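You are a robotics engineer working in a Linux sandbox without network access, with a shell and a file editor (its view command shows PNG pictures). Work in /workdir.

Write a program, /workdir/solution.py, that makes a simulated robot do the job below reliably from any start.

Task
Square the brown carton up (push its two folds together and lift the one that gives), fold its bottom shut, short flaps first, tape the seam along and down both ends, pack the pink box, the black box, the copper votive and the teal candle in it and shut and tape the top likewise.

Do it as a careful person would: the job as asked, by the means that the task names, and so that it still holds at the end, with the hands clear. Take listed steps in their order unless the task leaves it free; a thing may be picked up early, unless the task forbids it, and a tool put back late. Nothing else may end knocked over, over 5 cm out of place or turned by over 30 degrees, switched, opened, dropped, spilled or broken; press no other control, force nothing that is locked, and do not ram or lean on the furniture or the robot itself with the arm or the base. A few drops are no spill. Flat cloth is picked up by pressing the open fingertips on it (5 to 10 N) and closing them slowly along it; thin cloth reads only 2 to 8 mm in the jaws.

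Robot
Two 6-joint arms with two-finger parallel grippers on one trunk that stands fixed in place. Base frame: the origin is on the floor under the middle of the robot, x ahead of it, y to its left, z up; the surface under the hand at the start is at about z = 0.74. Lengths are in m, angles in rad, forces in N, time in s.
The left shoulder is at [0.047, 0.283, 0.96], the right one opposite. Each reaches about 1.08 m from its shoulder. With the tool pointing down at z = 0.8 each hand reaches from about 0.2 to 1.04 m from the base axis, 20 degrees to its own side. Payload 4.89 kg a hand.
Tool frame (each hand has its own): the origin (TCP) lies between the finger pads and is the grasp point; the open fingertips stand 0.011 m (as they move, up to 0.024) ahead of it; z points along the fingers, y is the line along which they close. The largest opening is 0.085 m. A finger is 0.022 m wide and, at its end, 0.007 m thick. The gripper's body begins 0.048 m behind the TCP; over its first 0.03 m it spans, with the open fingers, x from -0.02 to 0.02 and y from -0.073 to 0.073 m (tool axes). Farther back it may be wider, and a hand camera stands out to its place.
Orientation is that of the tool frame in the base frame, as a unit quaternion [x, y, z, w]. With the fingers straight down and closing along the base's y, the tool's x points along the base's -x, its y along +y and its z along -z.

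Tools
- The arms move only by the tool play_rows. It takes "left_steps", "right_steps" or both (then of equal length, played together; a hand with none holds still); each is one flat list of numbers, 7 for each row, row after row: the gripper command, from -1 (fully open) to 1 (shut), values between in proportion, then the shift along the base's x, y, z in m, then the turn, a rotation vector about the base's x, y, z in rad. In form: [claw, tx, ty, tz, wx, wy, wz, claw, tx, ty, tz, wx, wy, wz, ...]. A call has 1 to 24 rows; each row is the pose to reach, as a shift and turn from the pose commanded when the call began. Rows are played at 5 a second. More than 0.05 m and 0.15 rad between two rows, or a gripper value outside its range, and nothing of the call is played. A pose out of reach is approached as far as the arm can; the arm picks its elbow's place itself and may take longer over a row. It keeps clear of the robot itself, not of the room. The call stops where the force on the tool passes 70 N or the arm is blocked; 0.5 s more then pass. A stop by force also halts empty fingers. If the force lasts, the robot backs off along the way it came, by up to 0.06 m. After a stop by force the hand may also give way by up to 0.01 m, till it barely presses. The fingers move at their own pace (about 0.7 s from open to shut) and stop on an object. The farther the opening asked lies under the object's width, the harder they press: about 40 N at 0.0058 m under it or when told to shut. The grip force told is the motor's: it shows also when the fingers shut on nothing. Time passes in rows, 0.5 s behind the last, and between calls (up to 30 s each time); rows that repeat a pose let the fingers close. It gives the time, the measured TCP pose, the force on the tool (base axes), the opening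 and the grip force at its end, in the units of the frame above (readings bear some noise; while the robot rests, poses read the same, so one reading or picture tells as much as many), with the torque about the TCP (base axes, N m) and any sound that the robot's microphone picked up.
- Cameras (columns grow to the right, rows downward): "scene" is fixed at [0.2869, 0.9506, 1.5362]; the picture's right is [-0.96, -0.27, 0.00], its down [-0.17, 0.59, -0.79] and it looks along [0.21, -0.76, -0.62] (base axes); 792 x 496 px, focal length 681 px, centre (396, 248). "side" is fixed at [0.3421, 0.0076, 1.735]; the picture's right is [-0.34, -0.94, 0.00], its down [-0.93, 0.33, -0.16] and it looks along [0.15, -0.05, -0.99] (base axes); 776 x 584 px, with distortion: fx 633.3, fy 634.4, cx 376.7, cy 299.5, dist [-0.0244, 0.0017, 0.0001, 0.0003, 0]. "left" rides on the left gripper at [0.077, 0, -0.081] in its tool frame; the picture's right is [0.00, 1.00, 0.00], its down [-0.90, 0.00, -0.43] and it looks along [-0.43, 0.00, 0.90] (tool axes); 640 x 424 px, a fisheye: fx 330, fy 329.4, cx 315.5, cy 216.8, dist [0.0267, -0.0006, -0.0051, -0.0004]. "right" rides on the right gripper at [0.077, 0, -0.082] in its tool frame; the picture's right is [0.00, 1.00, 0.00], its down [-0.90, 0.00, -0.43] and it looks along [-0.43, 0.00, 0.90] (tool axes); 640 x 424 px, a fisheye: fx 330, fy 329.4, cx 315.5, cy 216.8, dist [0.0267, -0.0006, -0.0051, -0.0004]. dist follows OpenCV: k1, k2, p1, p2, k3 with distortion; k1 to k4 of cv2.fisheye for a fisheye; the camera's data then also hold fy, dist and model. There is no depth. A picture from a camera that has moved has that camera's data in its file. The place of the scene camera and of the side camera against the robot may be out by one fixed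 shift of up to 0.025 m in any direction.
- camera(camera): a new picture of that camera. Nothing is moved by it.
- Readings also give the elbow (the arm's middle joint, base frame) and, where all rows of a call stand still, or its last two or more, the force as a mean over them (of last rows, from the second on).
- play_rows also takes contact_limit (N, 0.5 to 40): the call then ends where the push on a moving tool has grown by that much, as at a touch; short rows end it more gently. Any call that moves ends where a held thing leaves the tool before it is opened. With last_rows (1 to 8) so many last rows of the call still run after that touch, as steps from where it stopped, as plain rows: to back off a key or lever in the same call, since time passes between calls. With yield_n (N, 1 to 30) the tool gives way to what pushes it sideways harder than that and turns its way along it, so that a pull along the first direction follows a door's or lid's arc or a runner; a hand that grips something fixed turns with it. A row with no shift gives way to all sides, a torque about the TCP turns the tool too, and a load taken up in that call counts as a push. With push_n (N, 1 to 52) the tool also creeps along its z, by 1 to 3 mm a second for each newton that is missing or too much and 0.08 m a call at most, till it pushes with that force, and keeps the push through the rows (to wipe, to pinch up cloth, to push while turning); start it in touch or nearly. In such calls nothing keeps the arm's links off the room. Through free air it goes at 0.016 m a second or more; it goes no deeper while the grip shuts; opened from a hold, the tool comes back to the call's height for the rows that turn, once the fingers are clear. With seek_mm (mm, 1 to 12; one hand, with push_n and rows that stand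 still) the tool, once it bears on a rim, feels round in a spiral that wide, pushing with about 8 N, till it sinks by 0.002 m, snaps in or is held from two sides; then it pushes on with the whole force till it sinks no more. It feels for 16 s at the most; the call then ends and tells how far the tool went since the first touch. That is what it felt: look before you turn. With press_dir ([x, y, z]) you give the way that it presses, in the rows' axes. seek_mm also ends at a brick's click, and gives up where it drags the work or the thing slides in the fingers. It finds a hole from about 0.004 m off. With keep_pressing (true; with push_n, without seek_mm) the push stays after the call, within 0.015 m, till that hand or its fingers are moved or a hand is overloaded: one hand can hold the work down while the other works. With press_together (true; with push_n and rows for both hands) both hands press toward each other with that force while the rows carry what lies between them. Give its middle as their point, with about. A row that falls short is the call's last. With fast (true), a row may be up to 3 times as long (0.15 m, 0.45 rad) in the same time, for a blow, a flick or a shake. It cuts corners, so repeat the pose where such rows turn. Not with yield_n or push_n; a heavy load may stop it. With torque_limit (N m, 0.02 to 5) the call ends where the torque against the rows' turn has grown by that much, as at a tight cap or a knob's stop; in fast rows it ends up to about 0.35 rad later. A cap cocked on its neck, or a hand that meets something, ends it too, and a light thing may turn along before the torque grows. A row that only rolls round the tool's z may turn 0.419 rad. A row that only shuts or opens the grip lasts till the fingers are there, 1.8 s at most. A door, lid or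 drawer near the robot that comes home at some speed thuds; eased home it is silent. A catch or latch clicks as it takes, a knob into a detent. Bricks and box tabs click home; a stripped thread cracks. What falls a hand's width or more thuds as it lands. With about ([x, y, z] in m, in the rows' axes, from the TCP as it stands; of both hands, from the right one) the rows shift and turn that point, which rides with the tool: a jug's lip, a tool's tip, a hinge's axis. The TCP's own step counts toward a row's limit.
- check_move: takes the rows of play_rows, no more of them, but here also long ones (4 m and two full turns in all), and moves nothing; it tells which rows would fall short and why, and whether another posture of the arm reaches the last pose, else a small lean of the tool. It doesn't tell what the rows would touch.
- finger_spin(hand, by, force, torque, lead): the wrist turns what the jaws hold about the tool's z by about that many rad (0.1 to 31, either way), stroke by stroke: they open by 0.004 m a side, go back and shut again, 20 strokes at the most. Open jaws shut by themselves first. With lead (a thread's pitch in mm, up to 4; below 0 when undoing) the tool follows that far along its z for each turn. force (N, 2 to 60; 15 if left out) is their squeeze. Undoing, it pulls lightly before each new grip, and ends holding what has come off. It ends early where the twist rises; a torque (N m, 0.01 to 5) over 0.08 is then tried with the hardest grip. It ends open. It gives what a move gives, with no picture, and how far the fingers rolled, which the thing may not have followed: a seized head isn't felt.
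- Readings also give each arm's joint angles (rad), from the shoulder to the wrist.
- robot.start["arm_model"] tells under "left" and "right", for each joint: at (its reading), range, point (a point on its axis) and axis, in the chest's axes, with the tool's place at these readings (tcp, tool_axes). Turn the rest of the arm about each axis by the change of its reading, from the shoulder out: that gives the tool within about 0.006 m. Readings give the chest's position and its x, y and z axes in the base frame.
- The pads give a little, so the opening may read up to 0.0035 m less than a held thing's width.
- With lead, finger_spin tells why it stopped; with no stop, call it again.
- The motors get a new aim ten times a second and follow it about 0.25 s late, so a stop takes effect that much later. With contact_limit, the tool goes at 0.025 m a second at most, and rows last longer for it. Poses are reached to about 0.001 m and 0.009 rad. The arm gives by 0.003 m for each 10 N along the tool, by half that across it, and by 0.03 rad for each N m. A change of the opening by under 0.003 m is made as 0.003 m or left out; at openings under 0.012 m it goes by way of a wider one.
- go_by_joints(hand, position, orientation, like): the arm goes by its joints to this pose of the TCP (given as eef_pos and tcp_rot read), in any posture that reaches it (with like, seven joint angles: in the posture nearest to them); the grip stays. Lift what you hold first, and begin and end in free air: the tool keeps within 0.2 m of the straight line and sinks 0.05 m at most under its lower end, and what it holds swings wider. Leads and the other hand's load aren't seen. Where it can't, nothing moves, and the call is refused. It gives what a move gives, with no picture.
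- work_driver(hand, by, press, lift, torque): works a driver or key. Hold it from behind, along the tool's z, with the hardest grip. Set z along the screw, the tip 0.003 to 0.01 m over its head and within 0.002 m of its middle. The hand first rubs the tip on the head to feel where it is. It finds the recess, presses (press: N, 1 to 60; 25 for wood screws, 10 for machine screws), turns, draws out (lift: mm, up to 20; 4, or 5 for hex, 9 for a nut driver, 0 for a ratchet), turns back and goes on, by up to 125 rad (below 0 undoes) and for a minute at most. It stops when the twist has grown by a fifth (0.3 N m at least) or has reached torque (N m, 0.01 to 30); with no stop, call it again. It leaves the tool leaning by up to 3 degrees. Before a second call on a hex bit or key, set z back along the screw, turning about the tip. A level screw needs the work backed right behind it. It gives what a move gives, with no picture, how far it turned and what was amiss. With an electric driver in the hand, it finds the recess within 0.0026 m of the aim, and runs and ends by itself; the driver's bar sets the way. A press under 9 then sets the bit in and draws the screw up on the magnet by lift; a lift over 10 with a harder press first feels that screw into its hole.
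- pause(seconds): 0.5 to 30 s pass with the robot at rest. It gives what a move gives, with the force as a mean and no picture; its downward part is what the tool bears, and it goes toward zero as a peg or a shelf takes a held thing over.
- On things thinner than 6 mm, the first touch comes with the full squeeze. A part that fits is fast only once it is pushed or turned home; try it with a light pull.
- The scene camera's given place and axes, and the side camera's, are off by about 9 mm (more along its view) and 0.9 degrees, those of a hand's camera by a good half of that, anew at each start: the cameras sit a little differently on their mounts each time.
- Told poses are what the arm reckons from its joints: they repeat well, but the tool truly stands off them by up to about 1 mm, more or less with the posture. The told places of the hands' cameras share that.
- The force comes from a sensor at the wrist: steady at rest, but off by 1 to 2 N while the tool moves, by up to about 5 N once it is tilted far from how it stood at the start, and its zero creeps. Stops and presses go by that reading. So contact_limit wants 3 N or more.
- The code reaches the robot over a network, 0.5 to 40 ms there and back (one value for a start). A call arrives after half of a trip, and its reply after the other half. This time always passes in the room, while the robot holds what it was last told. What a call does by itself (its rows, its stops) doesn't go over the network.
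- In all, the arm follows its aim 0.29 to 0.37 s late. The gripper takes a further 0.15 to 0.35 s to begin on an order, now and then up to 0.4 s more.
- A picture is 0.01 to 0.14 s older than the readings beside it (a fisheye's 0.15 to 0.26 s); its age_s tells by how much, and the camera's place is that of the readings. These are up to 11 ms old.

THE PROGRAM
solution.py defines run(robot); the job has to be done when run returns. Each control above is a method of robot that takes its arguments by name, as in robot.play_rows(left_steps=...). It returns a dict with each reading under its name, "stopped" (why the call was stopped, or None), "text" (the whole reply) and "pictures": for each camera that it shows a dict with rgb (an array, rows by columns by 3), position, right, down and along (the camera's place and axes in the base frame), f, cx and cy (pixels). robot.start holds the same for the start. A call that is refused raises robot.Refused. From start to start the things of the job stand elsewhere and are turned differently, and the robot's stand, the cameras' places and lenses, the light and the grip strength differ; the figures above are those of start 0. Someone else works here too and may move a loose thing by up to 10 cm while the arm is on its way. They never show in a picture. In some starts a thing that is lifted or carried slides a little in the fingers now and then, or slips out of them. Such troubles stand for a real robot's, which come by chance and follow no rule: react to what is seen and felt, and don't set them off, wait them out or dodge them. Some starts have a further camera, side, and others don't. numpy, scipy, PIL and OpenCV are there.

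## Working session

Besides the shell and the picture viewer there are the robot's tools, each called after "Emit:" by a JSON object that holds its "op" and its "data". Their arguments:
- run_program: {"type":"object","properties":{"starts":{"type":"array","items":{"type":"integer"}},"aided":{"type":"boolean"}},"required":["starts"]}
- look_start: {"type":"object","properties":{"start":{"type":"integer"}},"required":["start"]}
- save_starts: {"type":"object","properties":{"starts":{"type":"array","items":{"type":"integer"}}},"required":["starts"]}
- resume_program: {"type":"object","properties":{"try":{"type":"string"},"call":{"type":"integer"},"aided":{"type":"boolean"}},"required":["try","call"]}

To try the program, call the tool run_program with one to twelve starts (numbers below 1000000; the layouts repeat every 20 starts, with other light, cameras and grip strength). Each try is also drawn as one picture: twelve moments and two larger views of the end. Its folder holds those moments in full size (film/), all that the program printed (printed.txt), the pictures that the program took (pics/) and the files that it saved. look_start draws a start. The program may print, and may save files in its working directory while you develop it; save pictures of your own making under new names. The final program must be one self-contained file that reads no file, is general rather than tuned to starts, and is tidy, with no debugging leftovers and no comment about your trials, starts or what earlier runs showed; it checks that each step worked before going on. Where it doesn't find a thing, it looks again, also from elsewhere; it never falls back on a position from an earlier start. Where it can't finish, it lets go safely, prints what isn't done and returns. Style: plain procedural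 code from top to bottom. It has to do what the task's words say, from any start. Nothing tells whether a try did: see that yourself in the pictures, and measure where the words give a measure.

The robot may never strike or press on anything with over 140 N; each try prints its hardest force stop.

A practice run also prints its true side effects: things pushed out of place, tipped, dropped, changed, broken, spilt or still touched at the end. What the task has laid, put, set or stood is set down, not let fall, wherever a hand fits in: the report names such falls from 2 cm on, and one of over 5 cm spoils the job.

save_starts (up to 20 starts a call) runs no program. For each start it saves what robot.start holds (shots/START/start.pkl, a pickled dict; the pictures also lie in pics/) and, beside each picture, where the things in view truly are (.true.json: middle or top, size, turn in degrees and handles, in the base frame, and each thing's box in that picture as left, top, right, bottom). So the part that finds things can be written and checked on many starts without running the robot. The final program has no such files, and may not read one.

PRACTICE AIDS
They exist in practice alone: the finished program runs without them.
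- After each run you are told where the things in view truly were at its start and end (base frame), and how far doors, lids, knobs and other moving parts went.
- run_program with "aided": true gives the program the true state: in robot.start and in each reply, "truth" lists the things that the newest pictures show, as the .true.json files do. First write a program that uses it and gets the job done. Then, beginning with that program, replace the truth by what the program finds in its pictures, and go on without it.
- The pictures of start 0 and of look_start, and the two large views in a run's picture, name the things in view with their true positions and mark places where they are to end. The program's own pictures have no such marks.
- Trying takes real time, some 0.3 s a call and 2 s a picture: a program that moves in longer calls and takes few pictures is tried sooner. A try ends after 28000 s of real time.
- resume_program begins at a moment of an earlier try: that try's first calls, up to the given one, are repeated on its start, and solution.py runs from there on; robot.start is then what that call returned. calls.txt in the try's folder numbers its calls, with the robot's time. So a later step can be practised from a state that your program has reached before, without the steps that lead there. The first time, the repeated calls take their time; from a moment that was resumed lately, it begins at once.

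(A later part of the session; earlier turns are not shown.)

```bash
cd /workdir && cat src/p4_moves.py && cat src/p9_run.py src/x_dev.py
```

```text
# ---------------------------------------------------------------- the hands' paths, in the carton's own frame
# x runs along the seam, y to the left and z up from the table. A path is a list of (left, right) tool poses.

AWAY = tool((0.5, 0.55, 1.22), -Z, -X)
ROLLER, HUB = vec(0.1415, -0.0505, 0), vec(0.03, 0.005, 0.056)
GUN_LEAN, GUN_SAG = 25, 41
GUN_BALLS = vec([(0.1415, -0.0505, z, 0.016) for z in (-0.015, 0.015)] + [(0.1, -0.03, 0, 0.03), (0.038, 0.009, 0, 0.06)]
                + [(x, -0.018, 0, 0.017) for x in (-0.145, -0.12, -0.095)])
GUN_BALLS[:, 2] += 0.029
SPOTS = {'pink box': (0.036, 0.029, 0.028, 4), 'black box': (-0.036, -0.031, 0.025, 4),
         'copper votive': (0.038, -0.048, 0.026, 10), 'teal candle': (-0.038, 0.046, 0.024, 10)}


def touching(point, normal, z, x, gap=0.0):
    """The pose in which the shut fingertips, or with a gap the one on the normal's side, touch a face at this point."""
    axes = tool(point, z, x)[:3, :3]
    thick = 0.0035 if gap else 0.007
    return tip(point + normal * (0.011 * abs(normal @ axes[:, 0]) + thick * abs(normal @ axes[:, 1])), z, x, gap)


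def on_flap(out, hinge, bend, radius, face=1):
    """A point on the outer (or inner) face of the flap on that side, and the face's normal."""
    half, height = (LONG, hinge - 0.0035) if out[0] else (SHORT, hinge)
    normal = face * (out * cos(bend) + Z * sin(bend))
    return out * (half - radius * sin(bend)) + Z * (height + radius * cos(bend)) + 0.0018 * normal, normal


def slide_pair(height):
    """Both hands, shut, over the flat carton's walls."""
    return [tip((0, side * 0.1, height), lean(10, side * Y), -X) for side in (1, -1)]


def at_fold(side, y, z, tilt):
    return tool((0, y, z), lean(tilt, side * Y), Y) @ shift(side * 0.011, 0, -tip_ahead(0.05))


def squaring_pair(angle, squeeze):
    """Both hands at the flat carton's folds when its short walls stand at this angle, pushed together by so much."""
    left = vec(0.185 - 0.16 * (1 - cos(min(angle, 90))), 0.0033)
    foot = left - (0.21, 0)
    right = foot + 0.16 * vec(-cos(angle), sin(angle))
    inward = squeeze * unit(left - right)
    sink, tilt = np.interp(angle, (30, 45), (0, 0.011)), np.interp(angle, (45, 100), (6, 30))
    right += sink * (vec(sin(6), -1) if angle < 84 else vec(cos(angle), -sin(angle)))
    return [at_fold(1, left[0] - inward[0], left[1] + 0.022 * (sin(tilt) - sin(6)), tilt), at_fold(-1, *(right + inward), 6)]


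def pressing_path():
    """The right hand goes from the raised fold over the top wall, and down with it."""
    return [at_fold(-1, y, z, 6) for y, z in ((-0.135, 0.148), (-0.1, 0.146), (-0.06, 0.13), (-0.046, 0.112))]


def pinch_pair(slant, back=0.0, shear=0):
    """Both hands on the short bottom flaps of the sleeve, or so far short of them."""
    aside = -(0.015 + back * cos(slant)) * np.tan(np.radians(shear))
    return [tool((side * LONG + aside, 0, 0.2435), (0, cos(slant), -sin(slant)), Z) @ up(-back) for side in (1, -1)]


def carry_frames(start, end, middle, height):
    """Frames that lift the carton, turn it about its middle with that at this height, and set it down."""
    first, last = start @ shift(middle), end @ shift(middle)
    high = [up(TABLE + height - T[2, 3]) @ T for T in (first, last)]
    return [T @ shift(-vec(middle)) for T in [first] + [blend(*high, k) for k in np.linspace(0, 1, 9)] + [last]]


def upend_frames(lying, standing):
    return carry_frames(lying @ LYING, standing, (0, 0, 0.1315), 0.185)


def short_flaps_path(hinge, splay):
    """Both hands, shut, fold the short flaps against each other."""
    path = [[shift(0, 0.03, 0) @ touching(*on_flap(side * X, hinge, bend, radius), lean(tilt, side * X), Y)
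             for side, tilt in ((1, min(30 + 0.3 * bend, 42)), (-1, 30))]
            for bend, radius in ((0, 0.061), (12, 0.061), (25, 0.061), (40, 0.061), (58, 0.056), (76, 0.049), (90, 0.042))]
    outside = [shift(side * (0.012 + FLAP * sin(splay)), 0, 0) @ T for side, T in zip((1, -1), path[0])]
    return [[up(0.05) @ T for T in outside], outside] + path


def straddle_path(hinge):
    """The open right hand folds the near flap again and comes down on both short flaps."""
    return [shift(0.046, -0.018, 0) @ touching(*on_flap(-X, hinge, bend, 0.061), lean(7, -Y), Y, WIDE)
            for bend in (15, 30, 45, 60, 75, 94)]


def left_flap_path(hinge, splay):
    path = [shift(-0.045, 0, 0) @ touching(*on_flap(Y, hinge, bend, radius), lean(45, Y), Y)
            for bend, radius in ((0, 0.065), (15, 0.065), (30, 0.065), (45, 0.063), (60, 0.058), (75, 0.052), (90, 0.046))]
    outside = shift(0, 0.012 + FLAP * sin(splay), -0.005) @ path[0]
    return [shift(0, 0.01, 0.045) @ outside, outside] + path


def right_flap_path(hinge, splay):
    """The half-open right hand folds the right flap and comes down on both long flaps."""
    path = [shift(0.06, 0.0335, 0) @ touching(*on_flap(-Y, hinge, bend, 0.0485), lean(20, X), -X, 0.06)
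            for bend in range(0, 91, 15)]
    outside = shift(0, -0.012 - FLAP * sin(splay), 0) @ path[0]
    return [up(0.06) @ outside, outside] + path


def side_hold(hinge):
    return tip((-0.02, -0.062, hinge), lean(42, (-0.35, -1, 0)), vec(-1, 0.35, 0))


def gun_grip(slant):
    """The left hand on the gun's handle, in the frame of the gun as it lies."""
    return tool((-0.052, -0.018, 0.029), lean(slant, -X), -X)


def taping_pose(hinge, x, z, pitch, twist=0):
    """The left hand when the gun's roller is at x and so far over the hinges, with the gun pitched head forward.

    The hand is pitched on by twist about its grip, which presses the roller on an end wall."""
    axes = np.c_[(sin(pitch), 0, -cos(pitch)), (-cos(pitch), 0, -sin(pitch)), Y]
    hand = pose(vec(x, 0, hinge + z) - axes @ (ROLLER + 0.029 * Z), axes) @ gun_grip(GUN_LEAN)
    return turn(Y, -twist, hand[:3, 3]) @ hand


def truing_pose(hinge, gap):
    """The left hand when the side of the gun's head is at this distance from the carton's left wall."""
    return shift(0, SHORT + 0.031 + gap, 0) @ taping_pose(hinge, 0.01, -0.03, -5)


def gun_load(*slants):
    return np.concatenate([carried(inv(gun_grip(slant)), GUN_BALLS) for slant in slants])


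def squeeze_pair(frame, point, gap, spread):
    """Both hands' fingertips at this distance from the long walls, either side of a point of the carton."""
    middle = apply(frame, point)
    return [tip(middle + side * (SHORT + 0.0018 + gap) * Y, (0.707 * cos(spread), -side * sin(spread), -0.707 * cos(spread)),
                side * Y * (1 if spread < 40 else -1), 0.06) @ shift(0.011 if spread < 40 else -0.011, 0, 0) for side in (1, -1)]


# The taped carton's frame as it stands bottom up, lies on its end and stands upright, and where it is squeezed.
TUMBLES = [np.eye(4), shift(-0.093, 0, 0.1088) @ turn(Y, 90), shift(0, 0, 0.186) @ turn(Y, 180)]
SQUEEZED = [(0, 0, 0.13), (0, 0, 0.12)]


def tumble_path(k, start, end, spread, gap):
    """Both hands' poses through the k-th quarter turn, from carton frame start to end, and the carton's frames."""
    frames = carry_frames(start @ TUMBLES[k], end @ TUMBLES[k + 1], (0, 0, 0.093), 0.165)
    grips = [inv(TUMBLES[k]) @ T for T in squeeze_pair(TUMBLES[k], SQUEEZED[k], gap, spread)]
    return [[frame @ T for T in grips] for frame in frames], frames


def splay_path(out):
    """Both hands, shut, bend two opposite top flaps outward."""
    aside = np.cross(Z, out) * (0.02 if out[0] else -0.03)
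    path = [[shift(side * aside) @ touching(*on_flap(side * out, UPRIGHT, bend, 0.066, -1), lean(12, side * out), side * out)
             for side in (1, -1)] for bend in (0, -12, -24, -36, -48)]
    inside = [shift(-side * 0.012 * out) @ T for side, T in zip((1, -1), path[0])]
    return [[up(0.045) @ T for T in inside], inside] + path


def good_grip(name):
    """The right hand on a good, in the good's frame; it leans toward its camera, which is on the good's +x side."""
    _, _, width, height = GOODS[name]
    return tip((0, 0, height - SPOTS[name][2]), lean(SPOTS[name][3], X), X, width)


def packed_pose(name):
    x, y = SPOTS[name][:2]
    return shift(x, y, 0.0075) @ turn(Z, -90 * np.sign(y))


def box_balls(x, y, z0, z1):
    """Small balls over the faces of a box."""
    cells = vec(list(itertools.product(range(5), range(4), range(5))))
    cells = cells[((cells == 0) | (cells == (4, 3, 4))).any(1)]
    return np.c_[cells / (4, 3, 4) * (2 * x, 2 * y, z1 - z0) + (-x, -y, z0), np.full(len(cells), 0.004)]


# ---------------------------------------------------------------- the job

STEPS = [('find the things', survey),
         ('square the carton up', square_up),
         ('stand it on end', stand_on_end),
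         ('fold its bottom shut', lambda: fold_flaps(BOTTOM_UP)),
         ('tape its bottom', lambda: tape_seam(BOTTOM_UP)),
         ('turn it upright', turn_over),
         ('spread its top flaps', splay_flaps),
         ('pack the goods', pack_goods),
         ('fold its top shut', lambda: fold_flaps(UPRIGHT)),
         ('tape its top', lambda: tape_seam(UPRIGHT))]


def let_go():
    """Put down what is held, as far as that can be done, and take the hands off the work."""
    chores = []
    if 'left' in W['load'] and holds_gun():
        chores += [clear_gun, return_gun]
    if 'right' in W['load'] and gripping('right'):
        chores.append(put_down)
    chores += [lambda hand=hand: move(**{hand: nudged(hand, 0.08 * Z)}, contact_limit=15) for hand in reversed(HANDS)]
    for chore in chores:
        try:
            chore()
        except Exception as why:
            print('While letting go:', why)


def run(robot):
    """Do the steps in their order; each checks its own work and raises Stuck if it cannot be made good."""
    start_up(robot)
    for i, (_, step) in enumerate(STEPS):
        try:
            step()
        except Exception as why:
            let_go()
            print('Stopped: %s. Not done: %s.' % (why, '; '.join(what for what, _ in STEPS[i:])))
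            return
    print('The carton is set up, packed and taped.')

import pickle, copy, traceback, time as _time
DEV = dict(log=open('log.txt', 'w'), pics=[], states={}, truth={})
np.set_printoptions(suppress=True, precision=3, linewidth=200)


def trace(*a):
    def f(x):
        if np.shape(x) == (4, 4):
            return '(%.3f %.3f %.3f | %.1f)' % (*x[:3, 3], heading(x))
        return np.round(x * 1.0, 3) if isinstance(x, (float, np.ndarray, np.floating)) else x
    print('%6.1f' % W['reply']['time'], *[f(x) for x in a], file=DEV['log'], flush=True)


def snapshot(name):
    DEV['states'][name] = copy.deepcopy({k: v for k, v in W.items() if k != 'robot'})
    pickle.dump(DEV['states'], open('state.pkl', 'wb'))


class Proxy:
    def __init__(self, robot):
        self.r, self.start, self.Refused = robot, robot.start, robot.Refused

    def __getattr__(self, name):
        def call(**k):
            r = getattr(self.r, name)(**k)
            if name == 'camera':
                p = r['pictures'][k['camera']]
                t = r.get('truth') or []
                t = {x['name']: x for x in (t['things'] if isinstance(t, dict) else t)}
                DEV['truth'].update(t)
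                DEV['pics'].append(dict({a: b for a, b in p.items() if a != 'rgb'}, hand=k['camera'], at=dict(W['at']), truth=t, t=W['reply']['time'],
                                        reply=W['reply'], askew=W['askew'], things=dict(W['things']), blocks=dict(W['blocks'])))
                pickle.dump(DEV['pics'], open('views.pkl', 'wb'))
                c = t.get('brown carton')
                g = t.get('red tape gun')
                if g and 'left' in W['load'] and len(W['load']) == 1:
                    G = inv(W['at']['left'] @ inv(gun_grip(GUN_LEAN)))
                    m = apply(G, g['centre']) - 0.029 * Z
                    d = m + 0.029 * Z - apply(G, g['handles'][0])
                    trace('gun off', (m * 1000).round(), 'twist %.1f lean %.1f' % (np.degrees(np.arctan2(d[2], d[0])), np.degrees(np.arctan2(d[1], d[0])) - 10.8), W['reply']['left_ft_torque'])
                if c:
                    trace('  pic', len(DEV['pics']) - 1, k['camera'], 'TRUE', c['centre'], c.get('yaw'), c.get('tilt'),
                          ' '.join('%s=%d' % (''.join(w[0] for w in n.split()[2:]), x['now']) for n, x in sorted(t.items()) if 'now' in x and 'carton' in n))
                else:
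                    trace('  pic', len(DEV['pics']) - 1, k['camera'])
            else:
                extra = ' | '.join(l for l in r['text'].split('\n') if not l.startswith(('left_', 'right_', 'time', 'chest', 'left joints', 'right joints')))
                print('%6.1f' % r['time'], '   .', *['%s%s F%s o%.0f' % (h[0], np.round(vec(r[h + '_eef_pos']) * 1000).astype(int).tolist(), r[h + '_contact_force'], r[h + '_opening'] * 1000) + ('g%.0f' % r[h + '_finger_force'] if r[h + '_finger_force'] > 2 and r[h + '_opening'] > .001 else '')
                                                 for h in HANDS], extra[:230], file=DEV['log'], flush=True)
                if DEV.get('spy'):
                    note(r)
                    self.camera(camera='scene')
            return r
        return call


def run(robot):
    if not STATE:
        start_up(Proxy(robot))
    else:
        W['robot'] = Proxy(robot)
        W.update(pickle.loads(__import__('zlib').decompress(__import__('base64').b64decode(STATE))))
    for i, (what, step) in list(enumerate(STEPS))[FIRST:LAST]:
        snapshot(i)
        DEV['spy'] = i in SPY
        trace('=====', i, what)
        try:
            step()
        except (Exception, SystemExit) as why:
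            print('FAILED', i, what, repr(why)[:200], 't=%.0f' % W['reply']['time'])
            trace(traceback.format_exc())
            W['robot'].camera(camera='scene')
            isinstance(why, SystemExit) or let_go()
            break
    else:
        snapshot(i + 1)
        print('done', i, 't=%.0f' % W['reply']['time'])
    W['robot'].camera(camera='scene')
```

```bash
cd /workdir && sed -n 1,310p src/p7_job.py
```

```text
# ---------------------------------------------------------------- feeling the way

NOTHING = np.zeros((0, 4))


def both(frame, path):
    """The left and the right hand's poses along a path of pairs in this frame."""
    return [[frame @ pair[i] for pair in path] for i in (0, 1)]


def nudged(hand, way):
    return shift(way) @ W['aim'][hand]


def bear(hand, way, wanted, tare, most=0.008, stiffness=2500):
    """Move a hand along way till it presses with about the wanted force. Returns how far that was."""
    gone = 0
    for _ in range(9):
        lack = wanted - (tare - force(hand)) @ way
        step = np.clip(np.clip(lack / stiffness, -0.003, 5 / stiffness), -most - gone, most - gone)
        if -2.5 < lack < 0.8 or abs(step) < 0.0003:
            break
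        must(move(**{hand: nudged(hand, step * way)}, hold=2), 'pressing')
        gone += step
    return gone


def withdraw(*hands, height=0.1):
    """Draw hands back along their fingers and up."""
    back = {hand: W['aim'][hand] @ up(-0.04) for hand in hands}
    must(move(**{hand: [T, up(height - 0.04) @ T] for hand, T in back.items()}, step=0.03), 'withdrawing')


def bring(hand, goal, name):
    """Take what a hand holds up to the goal's height and then there. Returns whether the hand still holds it."""
    try:
        rise = goal[2, 3] - W['aim'][hand][2, 3]
        if rise > 0.02 and name in GOODS:
            must(move(**{hand: nudged(hand, rise * Z)}, step=0.025), 'lifting the ' + name)
        if gripping(hand):
            travel(**{'left': AWAY, hand: goal}, but=[name])
    except Stuck:
        if gripping(hand):
            raise
    return gripping(hand)


# ---------------------------------------------------------------- the goods

def short_of(hand, T):
    return norm(W['at'][hand][:3, 3] - T[:3, 3])


def pick_up(name, odd=False):
    """Lift a good with the right hand. Returns False if the hand has no room for that."""
    _, length, width, _ = GOODS[name]
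    blocked = []
    for _ in range(8):
        frame, hold, free = choose_grasp(name, odd, blocked=blocked)
        trace('grasp', name, frame, hold[:3, 3], free)
        if free < 0.002 or len(blocked) > 2:
            return False
        before = W['things'][name]
        travel(left=AWAY, right=up(0.09) @ frame @ hold, right_gap=width + 0.014)
        if not still_there(name):
            continue
        now = W['things'][name]
        frame = shift(now[:3, 3] - before[:3, 3]) @ turn(Z, wrap(heading(now) - heading(before), 180), before[:3, 3]) @ frame
        hand = frame @ hold
        move(right=up(0.055) @ hand, hold=1)
        if move(right=hand, contact_limit=7) and short_of('right', hand) > 0.004:
            blocked.append(hand)
        else:
            grip(right=width - 0.003)
            if grip_force('right') < (4.5 if length else 10):
                grip(right=width - 0.006)
            if gripping('right'):
                lower = good_shape(name)[0] * (1, 1, 0.2)
                W['load']['right'] = carried(inv(hold), np.c_[lower, np.full(len(lower), 0.012)])
                W['held'] = name, frame, hold
                if not move(right=up(0.12) @ hand, step=0.02, hold=1) and gripping('right'):
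                    return True
                del W['load']['right']
        grip(right=width + 0.014)
        must(move(right=up(0.12) @ hand), 'leaving the ' + name)
    raise Stuck('the %s could not be picked up' % name)


def put_down(target=None, height=0.1):
    """Take the held good to that height over the target (or over where it stood) and set it down.

    Returns 'down', 'lost', or 'blocked' if it is still held."""
    name, home, hold = W['held']
    hand = (home if target is None else target) @ hold
    if bring('right', up(height) @ hand, name):
        move(right=up(-0.008) @ hand, contact_limit=5)
        trace('set down', W['at']['right'][2, 3] - hand[2, 3])
        if gripping('right') and short_of('right', hand) > 0.02:
            must(move(right=up(height) @ hand, step=0.02), 'lifting the ' + name)
            return 'blocked'
    there = gripping('right') or short_of('right', hand) < 0.02
    del W['load']['right']
    grip(right=GOODS[name][2] + 0.008)
    back = W['aim']['right'] @ up(-0.04)
    must(move(right=[back, up(max(0, hand[2, 3] + height - back[2, 3])) @ back], step=0.025, hold=2), 'leaving the ' + name)
    return 'down' if there else 'lost'


def nearest_good(name):
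    others = [other for other in GOODS if other != name and other in W['blocks']]
    if not others:
        raise Stuck('no room to grip the ' + name)
    return min(others, key=lambda other: norm(W['things'][other][:3, 3] - W['things'][name][:3, 3]))


def set_aside(name, spot=None):
    """Move a good out of the way, to this spot or to any. Returns False if there is no room for that."""
    for _ in range(4):
        spot = choose_parking(name) if spot is None else spot
        trace('parking', name, spot)
        if spot is None or not pick_up(name, True):
            return False
        result = put_down(spot)
        if result == 'down':
            place_thing(name, spot)
            return True
        if result == 'blocked':
            put_down()
        look_over_goods()
        spot = None
    raise Stuck('the %s could not be put aside' % name)


def clear_station(upending):
    for _ in range(3):
        if all(set_aside(name, spot) for name, spot in plan_clearing(upending)[0]):
            return


def look_over_goods():
    for name in GOODS:
        if name in W['blocks']:
            find_again(name)


# ---------------------------------------------------------------- squaring the carton up

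def make_room():
    """Choose where to work, and move the goods that are in the way there. Returns where to square the carton up."""
    for _ in range(4):
        place, moves = plan_work()
        trace('station', W['station'], W['spread'], 'place', place, [name for name, _ in moves])
        stuck = next((name for name, spot in moves if not set_aside(name, spot)), None)
        if stuck is None:
            return place
        if not set_aside(nearest_good(stuck)):
            break
    raise Stuck('the goods could not be moved out of the way')


def slide_flat(place):
    """Press on the flat carton with both hands and slide it there."""
    travel(*[W['things']['flat'] @ T for T in slide_pair(0.07)], left_gap=0, right_gap=0)
    if not still_there('flat'):
        return False
    flat = W['things']['flat']
    must(move(*both(flat, [slide_pair(0.03)]), hold=2), 'coming down on the carton')
    tares = {hand: force(hand) for hand in HANDS}
    must(move(*both(flat, [slide_pair(0.009)]), step=0.008, hold=2), 'pressing on the carton')
    for hand in HANDS:
        bear(hand, -Z, 7, tares[hand], 0.005)
    pressing = [inv(flat) @ W['aim'][hand] for hand in HANDS]
    must(move(*[[blend(flat, place, share) @ T for share in np.linspace(0.2, 1, 5)] for T in pressing], step=0.008, hold=1),
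         'sliding the carton')
    place_thing('flat', place)
    must(move(*both(place, [slide_pair(0.07)]), step=0.02), 'leaving the carton')
    return True


def bend_walls(flat):
    """Raise the flat carton's upper fold, and press its walls over as far as they go, so that they spring back to square.

    Returns False if the folds were missed."""
    def arc(angles, squeezes):
        return both(flat, [squaring_pair(*at) for at in zip(angles, squeezes)])

    across = flat[:3, 1]
    must(move(*arc([2], [-0.005]), step=0.02, hold=2), 'going to the folds')
    tare = force('left')
    must(move(*arc([2], [0.0088]), step=0.003, hold=1), 'pushing the folds together')
    must(move(*arc([5, 8, 11, 14], [0.0088] * 4), step=0.015, hold=2), 'lifting the fold')
    if (force('left') - tare) @ across < 10:
        return False
    angles = np.arange(18, 101, 4.1)
    stop = move(*arc(angles, np.interp(angles, (14, 30, 45), (0.0088, 0.0007, 0))), step=0.015, hold=1)
    if stop and W['at']['right'][2, 3] < TABLE + 0.15:
        return False
    away = nudged('left', 0.04 * across)
    must(move(left=[away, shift(0.08 * across + 0.15 * Z) @ away]), 'leaving the fold')
    pressing = [flat @ T for T in pressing_path()]
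    must(move(right=pressing, step=0.012, hold=19), 'bending the walls over')
    must(move(right=[pressing[2], up(0.005) @ pressing[1], up(0.025) @ pressing[0]], step=0.02), 'letting the walls spring back')
    return True


def square_up():
    """Make room, bring the flat carton to its place, and open it to a sleeve that lies on a long wall."""
    place = make_room()
    for _ in range(7):
        flat = W['things']['flat']
        if norm(flat[:3, 3] - place[:3, 3]) > 0.008 or abs(heading(flat) - heading(place)) > 2.5:
            if not slide_flat(place):
                place = make_room()
                continue
        travel(*[W['things']['flat'] @ up(0.06) @ T for T in squaring_pair(2, -0.005)], left_gap=0.05, right_gap=0.05)
        if not still_there('flat'):
            place = make_room()
            continue
        flat = W['things']['flat']
        if norm(flat[:3, 3] - place[:3, 3]) > 0.008 or abs(heading(flat) - heading(place)) > 2.5:
            continue
        bent = bend_walls(flat)
        if bent:
            place_carton('lying', flat @ SQUARED)
        must(move(**{hand: nudged(hand, 0.01 * SIDE[hand] * flat[:3, 1] + 0.07 * Z) for hand in HANDS}), 'leaving the folds')
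        if bent and see_carton('lying'):
            return
        find_again('flat')
    raise Stuck('the carton did not square up')


# ---------------------------------------------------------------- turning the carton

def carry_carton(path):
    """Both hands take the carton along a path of pairs, and back if they are stopped. Returns whether they got there."""
    W['load'] = dict.fromkeys(HANDS, NOTHING)
    stop = move(*zip(*path[1:-1]), step=0.022) or move(*path[-1], step=0.012, hold=2)
    if stop and 'held thing left' not in stop:
        reached = np.argmin([norm(pair[0] - W['aim']['left']) for pair in path])
        if reached < len(path) - 1:
            move(*zip(*path[reached::-1]), step=0.015)
    W['load'] = {}
    return not stop


def stand_on_end():
    """Take the sleeve by its short bottom flaps and stand it at the station, bottom up."""
    for _ in range(5):
        clear_station(True)
        lying = W['things']['carton']
        slant = best_upending(lying, W['station'], obstacles('carton'))[2]
        frames = upend_frames(lying, up(0.001) @ W['station'])
        travel(*[frames[0] @ T for T in pinch_pair(slant, 0.065, W['shear'])], left_gap=0.046, right_gap=0.046)
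        pinch = [frames[0] @ T for T in pinch_pair(slant, 0, W['shear'])]
        if not move(*pinch, contact_limit=8) or max(map(short_of, HANDS, pinch)) < 0.01:
            grip(left=0, right=0)
            grips = [inv(frames[0]) @ W['aim'][hand] for hand in HANDS]
            if min(map(opening, HANDS)) > 0.0008 and carry_carton([[frame @ T for T in grips] for frame in frames]):
                place_carton('sleeve', W['station'])
        grip(left=0.03, right=0.03)
        must(move(*[W['aim'][hand] @ up(-0.07) for hand in HANDS], step=0.025), 'leaving the flaps')
        state = see_carton('sleeve', 'lying')
        if state == 'sleeve':
            return clear_station(False)
        if state is None:
            break
    raise Stuck('the carton could not be stood on end')


def turn_over():
    """Squeeze the carton between both hands and turn it upright, in two quarter turns."""
    states = ('bottom shut', 'on end', 'open')
    k = 0
    for _ in range(6):
        start = W['things']['carton']
        hover, near, tight = (tumble_path(k, start, up(0.001) @ W['station'], W['spread'], gap)[0]
                              for gap in (0.03, 0.012, -0.002))
        travel(*[up(0.06) @ T for T in hover[0]], left_gap=0.06, right_gap=0.06)
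        must(move(*near[0], step=0.02, hold=2), 'going to the walls')
        must(move(*tight[0], step=0.005, hold=2), 'squeezing the walls')
        if carry_carton(tight):
            place_carton(states[k + 1], W['station'])
        across = unit(W['aim']['left'][:3, 3] - W['aim']['right'][:3, 3])
        must(move(*[[nudged(hand, SIDE[hand] * out * across + height * Z)
                     for out, height in ((0.01, 0), (0.03, 0), (0.05, 0.08))] for hand in HANDS],
                  step=0.02), 'leaving the walls')
        state = see_carton(states[k + 1], states[k])
        if state is None:
            break
        k = states.index(state)
        if k == 2:
            return
    raise Stuck('the carton could not be turned over')


# ---------------------------------------------------------------- shutting and taping

def fold_flaps(hinge):
    """Fold the short flaps, then the long ones; the right hand ends holding all of them down."""
    frame = W['things']['carton']
    splay = max(0, -W['bends'].min())
    short, left, right = short_flaps_path(hinge, splay), left_flap_path(hinge, splay), right_flap_path(hinge, splay)
    straddle = [frame @ T for T in straddle_path(hinge)]
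    travel(*[frame @ T for T in short[0]], left_gap=0, right_gap=0)
    must(move(*both(frame, short[1:2]), step=0.025), 'going to the short flaps')
    must(move(*both(frame, short[2:]), step=0.01, hold=2), 'folding the short flaps')
    must(move(right=[frame @ short[i][1] for i in (-3, -5)], step=0.02), 'leaving the near flap')
    W['grip']['right'] = WIDE
    must(move(right=[up(0.02) @ W['aim']['right'], up(0.02) @ straddle[0], straddle[0]], step=0.02, hold=2),
         'opening over the near flap')
```

```bash
cd /workdir && sed -n 310,600p src/p7_job.py
```

```text
         'opening over the near flap')
    must(move(right=straddle[1:], step=0.01, hold=2), 'holding the short flaps')
    must(move(left=nudged('left', 0.04 * frame[:3, 0] + 0.07 * Z)), 'leaving the far flap')
    travel(left=frame @ left[0])
    must(move(left=frame @ left[1], step=0.025, hold=2), 'going to the left flap')
    tare = force('left')
    must(move(left=[frame @ T for T in left[2:] + [up(-0.006) @ left[-1]]], step=0.01, hold=2), 'folding the left flap')
    must(move(right=nudged('right', 0.11 * Z), step=0.03, hold=2), 'leaving the short flaps')
    bear('left', -Z, 20, tare)
    travel(right=frame @ right[0], right_gap=0.06)
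    must(move(right=frame @ right[1], step=0.025, hold=2), 'going to the right flap')
    W['tare'] = force('right')
    must(move(right=[frame @ T for T in right[2:] + [up(-0.006) @ right[-1]]], step=0.01, hold=2), 'folding the right flap')
    must(move(left=nudged('left', 0.05 * frame[:3, 1] + 0.08 * Z), step=0.03, hold=2), 'leaving the left flap')
    state = 'bottom shut' if hinge == BOTTOM_UP else 'top shut'
    place_carton(state, frame)
    if not see_carton(state, hands=['left']):
        raise Stuck('the flaps are not shut')


def holds_gun():
    return gripping('left') and 0.015 < opening('left') < 0.035


def drag_gun():
    """Press on the gun where it lies too near something to be gripped, and draw it away."""
    hand, way = choose_drag()
    trace('drag', hand, way)
    travel(left=up(0.06) @ hand, left_gap=0)
    must(move(left=up(0.015) @ hand, hold=2), 'going to the tape gun')
    tare = force('left')
    move(left=up(-0.008) @ hand, contact_limit=6)
    bear('left', -Z, 12, tare)
    move(left=nudged('left', way), step=0.008, hold=1)
    must(move(left=nudged('left', 0.06 * Z)), 'leaving the tape gun')
    place_thing('gun', shift(way) @ W['things']['gun'])
    find_again('gun')


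def fetch_gun():
    """Lift the gun. Its handle rises first in a loose grip, so that the head hangs lower than it is to be for taping."""
    for _ in range(8):
        slant = gun_slant(W['things']['gun'])
        trace('gun slant', slant, gun_room(W['things']['gun'][None], slant))
        if gun_room(W['things']['gun'][None], slant)[0] <= 0:
            drag_gun()
            continue
        travel(left=up(0.05) @ W['things']['gun'] @ gun_grip(slant) @ up(-0.06), left_gap=0.06)
        if not still_there('gun'):
            continue
        hand = W['things']['gun'] @ gun_grip(slant)
        move(left=hand @ up(-0.045), hold=1)
        if not move(left=hand, contact_limit=7):
            grip(left=0.0195)
            W['load']['left'] = gun_load(GUN_LEAN, GUN_SAG)
            if holds_gun():
                move(left=up(0.2 * sin(GUN_LEAN + 5 - slant)) @ hand, step=0.01, hold=2)
                grip(left=0)
            if holds_gun() and not move(left=up(0.17) @ hand, step=0.02, hold=1) and holds_gun():
                del W['blocks']['gun']
                return
            del W['load']['left']
        grip(left=0.06)
        withdraw('left')
    raise Stuck('the tape gun could not be picked up')


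def return_gun():
    """Lay the gun down where it was taken from; if it has slipped, find it and see to that."""
    home = W['things']['gun']
    for _ in range(3):
        hand = home @ gun_grip(gun_slant(home))
        W['load']['left'] = gun_load(GUN_LEAN, GUN_SAG)
        if holds_gun() and bring('left', up(0.17) @ hand, 'gun'):
            slide = see_handle()[0]
            trace('slide', slide)
            nearer = home @ shift(-max(slide - 0.016, 0), 0, 0)
            hand = nearer @ gun_grip(gun_slant(nearer))
            move(left=[up(0.17) @ hand, up(0.025) @ hand], step=0.015, hold=2)
        laid = holds_gun()
        if laid:
            move(left=up(-0.002) @ hand, contact_limit=8)
        del W['load']['left']
        grip(left=0.06)
        withdraw('left')
        if laid:
            return place_thing('gun', home)
        find_again('gun', W['lost'] @ inv(gun_grip(GUN_LEAN)))
        if same_place(W['things']['gun'], home, 3):
            return
        fetch_gun()
    raise Stuck('the tape gun could not be put back')


def ready_gun(hinge):
    """Push the gun's head against the left wall, which turns it in the fingers to a known lean, and take it to the near end.

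    Returns whether it got there without sliding or turning again."""
    frame = W['things']['carton']
    for _ in range(4):
        W['load']['left'] = gun_load(GUN_LEAN, GUN_SAG)
        travel(left=frame @ truing_pose(hinge, 0.07))
        must(move(left=frame @ truing_pose(hinge, 0), step=0.01, hold=2), 'truing the tape gun')
        must(move(left=frame @ up(0.06) @ truing_pose(hinge, 0.025), step=0.025, hold=2), 'leaving the wall')
        W['load']['left'] = gun_load(GUN_LEAN)
        slide, before = see_handle()
        if slide > 0.022:
            break
        travel(left=frame @ taping_pose(hinge, -0.145, 0.01, 15))
        after = see_handle()[1]
        trace('handle', slide, (before & after).sum() / (before | after).sum())
        if (before & after).sum() > 0.8 * (before | after).sum():
            return True
    return False


def hold_beside_seam(hinge):
    """The right hand gives the seam free and holds the carton down beside it."""
    frame = W['things']['carton']
    W['grip']['right'] = 0.066
    lifted = nudged('right', 0.04 * Z)
    must(move(right=[lifted, shift(-0.11 * frame[:3, 1]) @ lifted]), 'leaving the seam')
    W['grip']['right'] = 0
    must(move(right=up(0.03) @ frame @ side_hold(hinge), hold=2), 'going to the side')
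    note(W['reply'], ['right'])
    W['tare'] = force('right')
    must(move(right=up(-0.003) @ frame @ side_hold(hinge), step=0.008, hold=2), 'holding the carton')


def lay_tape(hinge):
    """Roll the tape up the near end, along the seam and down the far end, and cut it.

    Returns whether the tape was heard to run on each of the three, and to part only at the blade."""
    frame = W['things']['carton']
    ahead = frame[:3, 0]

    def roll(*points, step=0.006):
        must(move(left=[frame @ taping_pose(hinge, *point) for point in points], step=step, hold=2), 'taping')

    def ran(rips):
        whole = heard('rip') >= rips and not heard('snap') and holds_gun()
        trace('tape heard', heard('rip'), heard('snap'), whole)
        W['heard'] = []
        return whole

    def press_on_wall(x, heights, pitch, way):
        roll((x, heights[0], pitch), step=0.012)
        tare = force('left')
        x += way * bear('left', way * ahead, 2.6, tare, 0.024, 800)
        twists = [2, 3.2, 4.5, 6, 8, 11]
        for z, wanted in zip(heights[1:], (6, 4.5)):
            roll((x, z, pitch, way * twists[0]))
            while twists[1:] and way * (tare - force('left')) @ ahead < wanted:
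                del twists[0]
                roll((x, z, pitch, way * twists[0]))
            trace('wall', x, twists[0], way * (tare - force('left')) @ ahead, heard('rip'))
        return x, way * twists[0]

    low = -0.047 if hinge == BOTTOM_UP else -0.044
    W['heard'] = []
    for pitch in (15, 17, 15, 18):
        near, twist = press_on_wall(-0.133, (low, low, -0.028), pitch, 1)
        if heard('rip'):
            break
        trace('tape did not catch')
        roll((-0.135, -0.028, pitch))
    else:
        return False
    W['heard'] = []
    roll((near, 0.004, pitch, twist), (near, 0.012, 14, 1), (near + 0.003, 0.02, 10), (near + 0.011, 0.027, 4),
         (near + 0.023, 0.027, 0))
    if not ran(1):
        return False
    tare = force('left')
    roll((near + 0.023, 0.019, 0))
    top = 0.019 - bear('left', -Z, 8, tare, 0.016)
    beyond = near + 0.238 + top
    for x, pitch, sink in ((-0.07, -3, 0), (-0.04, -5, 0), (0.02, -5, 0), (0.06, -20, 0.001), (0.075, -35, 0.0025),
                           (0.09, -50, 0.0025)):
        top -= sink
        roll((x, top, pitch), step=0.008)
        if x == -0.04 and W['grip']['right'] > 0:
            if not ran(1):
                return False
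            hold_beside_seam(hinge)
        if (tare - force('left')) @ ahead > 5:
            return False
        top -= bear('left', -Z, 8, tare, 0.004, 2500 + 28 * pitch)
    roll((beyond, top, -50))
    if not ran(3):
        return False
    far, twist = press_on_wall(beyond, top - vec(0.01, 0.02, 0.04), -50, -1)
    whole = ran(1)
    roll((far, top - 0.064, -50, twist), step=0.002)
    trace('near, top, beyond, far', near, top, beyond, far)
    whole = whole and heard('rip') > 0
    W['heard'] = []
    for depth, pitch in ((0.064, -42), (0.06, -38), (0.054, -34), (0.046, -29)):
        roll((far, top - depth, pitch, twist))
        if heard('snap'):
            break
    roll((far, top - depth, pitch))
    return whole and heard('snap') > 0


def clear_gun():
    """Take the gun's head off the carton, whichever face it is on."""
    frame = W['things']['carton']
    x = apply(inv(frame) @ W['aim']['left'] @ inv(gun_grip(GUN_LEAN)), ROLLER)[0]
    out = frame[:3, 0] * np.sign(x) * (abs(x) > 0.1)
    must(move(left=[nudged('left', 0.03 * out + 0.01 * Z), nudged('left', 0.045 * out + 0.085 * Z)], step=0.015),
         'leaving the tape')


def tape_seam(hinge):
    """The left hand tapes while the right one holds the flaps down; afterwards they must stay shut by themselves."""
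    state = 'bottom shut' if hinge == BOTTOM_UP else 'top shut'
    for _ in range(4):
        fetch_gun()
        bear('right', -Z, 12 if W['grip']['right'] > 0 else 18, W['tare'])
        try:
            whole = ready_gun(hinge) and lay_tape(hinge)
        except Stuck:
            if holds_gun():
                raise
            whole = False
        clear_gun()
        if whole:
            withdraw('right')
        return_gun()
        if whole and see_carton(state, state.replace('shut', 'sprung')) == state:
            return
        if whole or not see_carton(state, hands=['left']):
            break
    raise Stuck('the tape does not hold')


# ---------------------------------------------------------------- packing

def splay_flaps():
    """Bend the top flaps outward, so that the hand has room to go in."""
    frame = W['things']['carton']
    for out in (X, Y):
        path = splay_path(out)
        travel(*[frame @ T for T in path[0]], left_gap=0, right_gap=0)
        must(move(*both(frame, path[1:2]), step=0.02), 'going between the flaps')
        must(move(*both(frame, path[2:]), step=0.01, hold=2), 'bending the flaps out')
        must(move(*both(frame, [up(height) @ path[4] for height in (0.03, 0.05)]), step=0.015), 'leaving the flaps')
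    place_carton('splayed', frame)
    if not see_carton('splayed'):
        raise Stuck('the open carton is not to be found')


def pack(name):
    """Set a good down on the carton's floor, which is felt at the right depth."""
    for _ in range(6):
        if not pick_up(name):
            if not set_aside(name) and not set_aside(nearest_good(name)):
                break
            continue
        result = put_down(W['things']['carton'] @ packed_pose(name), 0.21)
        if result == 'blocked' and see_carton('splayed', hands=['left']):
            result = put_down(W['things']['carton'] @ packed_pose(name), 0.21)
        if result == 'down':
            del W['blocks'][name]
            return
        if result == 'blocked':
            break
        find_again(name, W['lost'])
    raise Stuck('the %s could not be packed' % name)


def pack_goods():
    W['work'] = W['work at the station']
    for name in GOODS:
        pack(name)
    if not see_carton('splayed'):
        raise Stuck('the packed carton is not to be found')
```

```bash
cd /workdir && cat src/p5_find.py
```

```text
# ---------------------------------------------------------------- finding the things

# For each hand's camera: where it is, the spot of the table that it looks at, and the side of its picture's foot.
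SURVEY = [(((0.38, 0.35, 1.3), (0.62, 0.35), 0), ((0.32, -0.18, 1.3), (0.55, -0.15), 0)),
          (((0.55, 0.24, 1.26), (0.6, -0.1), -75), ((0.5, -0.25, 1.36), (0.6, -0.42), -70)),
          (((0.55, 0.42, 1.28), (0.65, 0.55), 70), ((0.55, -0.14, 1.26), (0.6, 0.18), 75)),
          (((0.56, 0.25, 1.23), (0.56, 0.2), 0), ((0.54, -0.14, 1.23), (0.54, -0.12), 0))]

# name: tone, shape, the faces to search by, step, yaws, inset, and the least score and share of outline that will do
SOUGHT = {
    'flat': ('card', flat_shape, [rectangle(-0.131, 0.131, -0.183, 0.183, 0.008)], 0.02, range(-88, 89, 8), 0.015, 0.45, 0.6),
    'table': ('grey', table_shape, table_shape(), 0.02, range(-60, 31, 5), 0.02, 0.15, 0.25),
    'leaflet': ('paper', leaflet_shape, leaflet_shape(), 0.02, range(-66, 37, 6), 0.012, 0.1, 0.5),
    'gun': ('red', gun_shape, gun_shape()[:2], 0.012, range(-180, 180, 10), 0.009, 0.35, 0.55),
}


def table_places(step, near=None):
    """Places to search: all over the table, or round a pose."""
    places = grid(0.6, 0.1, 0.6, 0.7, step) if near is None else grid(*near[:2, 3], 0.13, 0.13, step)
    if 'table' not in W['things']:
        return places
    local = apply(inv(W['things']['table']), places)
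    return places[(local[:, :2] > 0).all(1) & (local[:, :2] < (0.62, 1.1)).all(1)]


def find(name, views, near=None):
    """The pose of a thing in these views, sought everywhere or round near; None if it is not to be seen."""
    if name in GOODS:
        return find_good(name, views, near)
    kind, shape, faces, step, yaws, inset, least_score, least_share = SOUGHT[name]
    places = table_places(step, near)
    if name == 'table':
        places = grid(0.32, -0.25, 0.28, 0.26, step)
        views = cover(views, [apply(W['things']['flat'], rectangle(-0.15, 0.15, -0.2, 0.2, 0.005))])
    guess, score = search(faces, kind, views, places, yaws, inset)
    values, share = fit(shape, kind, views, guess)
    trace(name, values, score, share)
    return flat_pose(*values) if score > least_score and share > least_share else None


def find_good(name, views, near, merit=0):
    """A good is sought by its colour, and then fitted by its edges; the two together must do better than merit."""
    kind, length, _, _ = GOODS[name]
    faces = good_shape(name)
    places = table_places(0.01, near)
    places = places[norm(places - W['base']['right'], axis=1) < 0.97]
    if 'leaflet' in W['things']:
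        views = cover(views, [apply(W['things']['leaflet'], face) for face in leaflet_shape()])
    spots = np.c_[places + 0.005 * Z, np.full(len(places), 0.01)][:, None]
    places = places[ball_gap(spots, [W['blocks'][other] for other in ('carton', 'gun', 'leaflet') if other in W['blocks']]) > 0]
    best = None
    for _ in range(3):
        guess, score = search(faces[:1], kind, views, places, range(0, 180, 15) if length else [0], 0.009)
        yaws = guess[2] + np.arange(-24, 25, 6) if length else [0]
        start, _ = search(faces[:1], 'any', views, grid(*guess[:2], 0.024, 0.024, 0.004), yaws, 0.003)
        values, share = fit(lambda: faces, 'any', views, start, reaches=(3, 3))
        trace(name, values, score, share)
        if share > 0.65 and score > 0.12 and share + score > merit:
            best, merit = flat_pose(values[0], values[1], values[2] if length else 0), share + score
        if merit > 1.2 or score < 0.12:
            break
        places = places[norm(places[:, :2] - guess[:2], axis=1) > 0.03]
    return best


# state: the carton's own frame in its frame on the table, its upper hinges' height, its upper flaps' bend and how sure that is
STATES = {
    'lying': (LYING, BOTTOM_UP, 0, 3),
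    'sleeve': (np.eye(4), BOTTOM_UP, 0, 8),
    'bottom shut': (np.eye(4), BOTTOM_UP, 90, 0.5),
    'bottom sprung': (np.eye(4), BOTTOM_UP, 45, 2),
    'on end': (TUMBLES[1], BOTTOM_UP, 90, 0.5),
    'open': (np.eye(4), UPRIGHT, 0, 8),
    'splayed': (np.eye(4), UPRIGHT, -22, 8),
    'top shut': (np.eye(4), UPRIGHT, 90, 0.5),
    'top sprung': (np.eye(4), UPRIGHT, 45, 2),
}


def carton_faces(state, shear, *bends):
    return [apply(STATES[state][0], face) for face in carton_shape(STATES[state][1], shear, *bends)]


def find_carton(views, state, shear):
    """The score and the share of the carton's outline that is seen if it is in this state, and its x, y, yaw, shear and bends."""
    near = W['things']['carton']
    usual, trust = [shear] + [STATES[state][2]] * 4, [5] + [STATES[state][3]] * 4
    guess, score = search(carton_faces(state, *usual), 'card', views, grid(*near[:2, 3], 0.144, 0.144, 0.012),
                          heading(near) + np.arange(-48, 49, 6), 0.01, near)
    values, share = fit(lambda *own: carton_faces(state, *own), 'card', views, (*guess, *usual), trust, (14, 10, 6, 3, 3))
    trace(state, values, score, share)
    return score, share, values, state


def place_carton(state, T, *own):
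    own = own or [0] + [STATES[state][2]] * 4
    W['things']['carton'], W['shear'], W['bends'] = T, own[0], vec(own[1:])
    W['blocks']['carton'] = hull(T, np.concatenate(carton_faces(state, *own)))


def vantage(hand, target, distance, swing=0, other=None):
    """A pose with room from which the hand's camera looks down at the target, from its own side if it can.

    The other hand is at the poses other meanwhile, if they are given."""
    wanted = SIDE[hand] * (125 + swing)
    options = sorted(itertools.product(range(0, 360, 15), (50, 60, 70, 80), (1, 1.2)),
                     key=lambda o: abs(wrap(o[0] - wanted)) + 1.5 * abs(o[1] - 58) + 100 * o[2])
    poses = vec([viewpoint(hand, target + scale * distance * vec(cos(around) * cos(high), sin(around) * cos(high), sin(high)),
                           target, -vec(cos(around), sin(around), 0)) for around, high, scale in options])
    q = {hand: solve_joints(hand, poses)[:, None]}
    if other is not None:
        second = HANDS[hand == 'left']
        q[second] = solve_joints(second, np.reshape(other, (1, -1, 4, 4)))
    free = room(q, obstacles(), dict.fromkeys(HANDS, WIDE), W['load'], only=hand).min(1)
    if free.max() < 0:
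        raise Stuck('no place to look from')
    return poses[np.argmax(free >= min(0.04, free.max()))]


def inspect(target, distance, swing, hands):
    """Two pictures of a spot: one from each hand, or from two places of one hand."""
    views = []
    for aside in (0, -55)[:3 - len(hands)]:
        poses = {hand: W['aim'][hand] for hand in HANDS if hand not in hands}
        for hand in hands:
            poses[hand] = vantage(hand, target, distance, swing + aside, poses.get(HANDS[hand == 'left']))
        travel(**{hand: poses[hand] for hand in hands})
        views += [look(hand) for hand in hands]
    return views


def see_carton(*states, hands=HANDS):
    """Look at the carton, from elsewhere if need be; note where it is and return which of these states it is in.

    The first state is the one expected, which wins a near tie."""
    middle = apply(W['things']['carton'], 0.1 * Z)
    for distance, swing, least in ((0.42, 0, 0.6), (0.5, 35, 0.55), (0.55, -30, 0.48)):
        views = inspect(middle, distance, swing, hands)
        fits = [find_carton(views, state, shear) for state in states for shear in ((5, 22, 40) if state == 'lying' else (0,))]
        _, share, values, state = max(fits, key=lambda found: found[0] + found[1] + 0.08 * (found[3] == states[0]))
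        if share > least:
            place_carton(state, flat_pose(*values[:3]), *values[3:])
            return state
    return None


def hands_for(name):
    return ['right'] if name in GOODS else ['left'] if name == 'gun' else HANDS


def find_again(name, *spots):
    """Look for a thing that may have moved: round these spots or its last place, then from farther off and everywhere."""
    spots += (W['things'][name],)
    for distance, swing, close in ((0.34, 0, True), (0.4, 60, True), (0.45, 30, False), (0.55, -30, False)):
        for spot in spots:
            found = find(name, inspect(vec(*spot[:2, 3], TABLE), distance, swing, hands_for(name)), spot if close else None)
            if found is not None:
                return place_thing(name, found)
    raise Stuck('the %s is not to be found' % ('carton' if name == 'flat' else name))


def same_place(a, b, slack=1):
    return norm(a[:3, 3] - b[:3, 3]) < 0.01 * slack and abs(wrap(heading(a) - heading(b), 180)) < 8 * slack


def still_there(name):
    """Take a last look at a thing, and at the goods round it, from where the hands hover; in doubt look from elsewhere.

    Notes where they are, and returns whether none of them has moved."""
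    last, hovering = dict(W['things']), {hand: W['aim'][hand] for hand in hands_for(name)}
    views = [look(hand) for hand in hovering]
    found = find(name, views, last[name])
    if found is not None and same_place(found, last[name]):
        place_thing(name, found)
        doubted = []
    else:
        doubted = [name]
    for other in GOODS:
        if other != name and other in W['blocks'] and 'right' in hovering:
            found = find_good(other, views, last[other], 1.4)
            if found is not None and not same_place(found, last[other], 2):
                doubted.append(other)
    trace('doubted', doubted)
    for other in doubted:
        find_again(other)
    unmoved = all(same_place(W['things'][other], last[other]) for other in doubted)
    if doubted and unmoved:
        travel(**hovering)
    return unmoved


def see_handle():
    """How far the gun has slid forward in the fingers, and the pixels of the hand's camera that its red handle fills."""
    view = look('left')
    red, green, blue = np.moveaxis(cv2.blur(view['raw'].astype(np.float32), (5, 5)) + 3, -1, 0)
    handle = (red > 1.6 * green) & (red * blue > 1.5 * green ** 2) & (np.abs(np.arange(red.shape[1]) - view['centre'][0]) < 220)

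    def match(at):
        gun = W['at']['left'] @ inv(gun_grip(at[1])) @ shift(at[0], 0, 0)
        return ((2 * handle - 1) * silhouette(view, [apply(gun, face) for face in gun_shape()[1:]])).sum()

    return max(itertools.product(np.arange(0, 0.08, 0.004), range(13, GUN_SAG + 1, 4)), key=match)[0], handle


def survey():
    """Look over the table with both hands' cameras, again from elsewhere if need be, and find everything."""
    must(move(*[up(max(0, 1.13 - W['aim'][hand][2, 3])) @ W['aim'][hand] for hand in HANDS]), 'raising the hands')
    W['blocks']['unknown'] = block(shift(0.9, 0, 0), (1.3, 2, 1.05))
    views = []
    for aside in (0, 0.06, -0.05):
        for pair in SURVEY:
            travel(*[viewpoint(hand, vec(eye) + aside * X, (*spot, TABLE), vec(cos(foot), sin(foot), 0))
                     for hand, (eye, spot, foot) in zip(HANDS, pair)])
            views += [look(hand) for hand in HANDS]
        calibrate(views)
        W['things'] = {}
        for name in (*SOUGHT, *GOODS):
            found = find(name, views)
            if found is None:
                break
            place_thing(name, found)
        else:
            del W['blocks']['unknown']
            return
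    raise Stuck('not found: ' + name)
```

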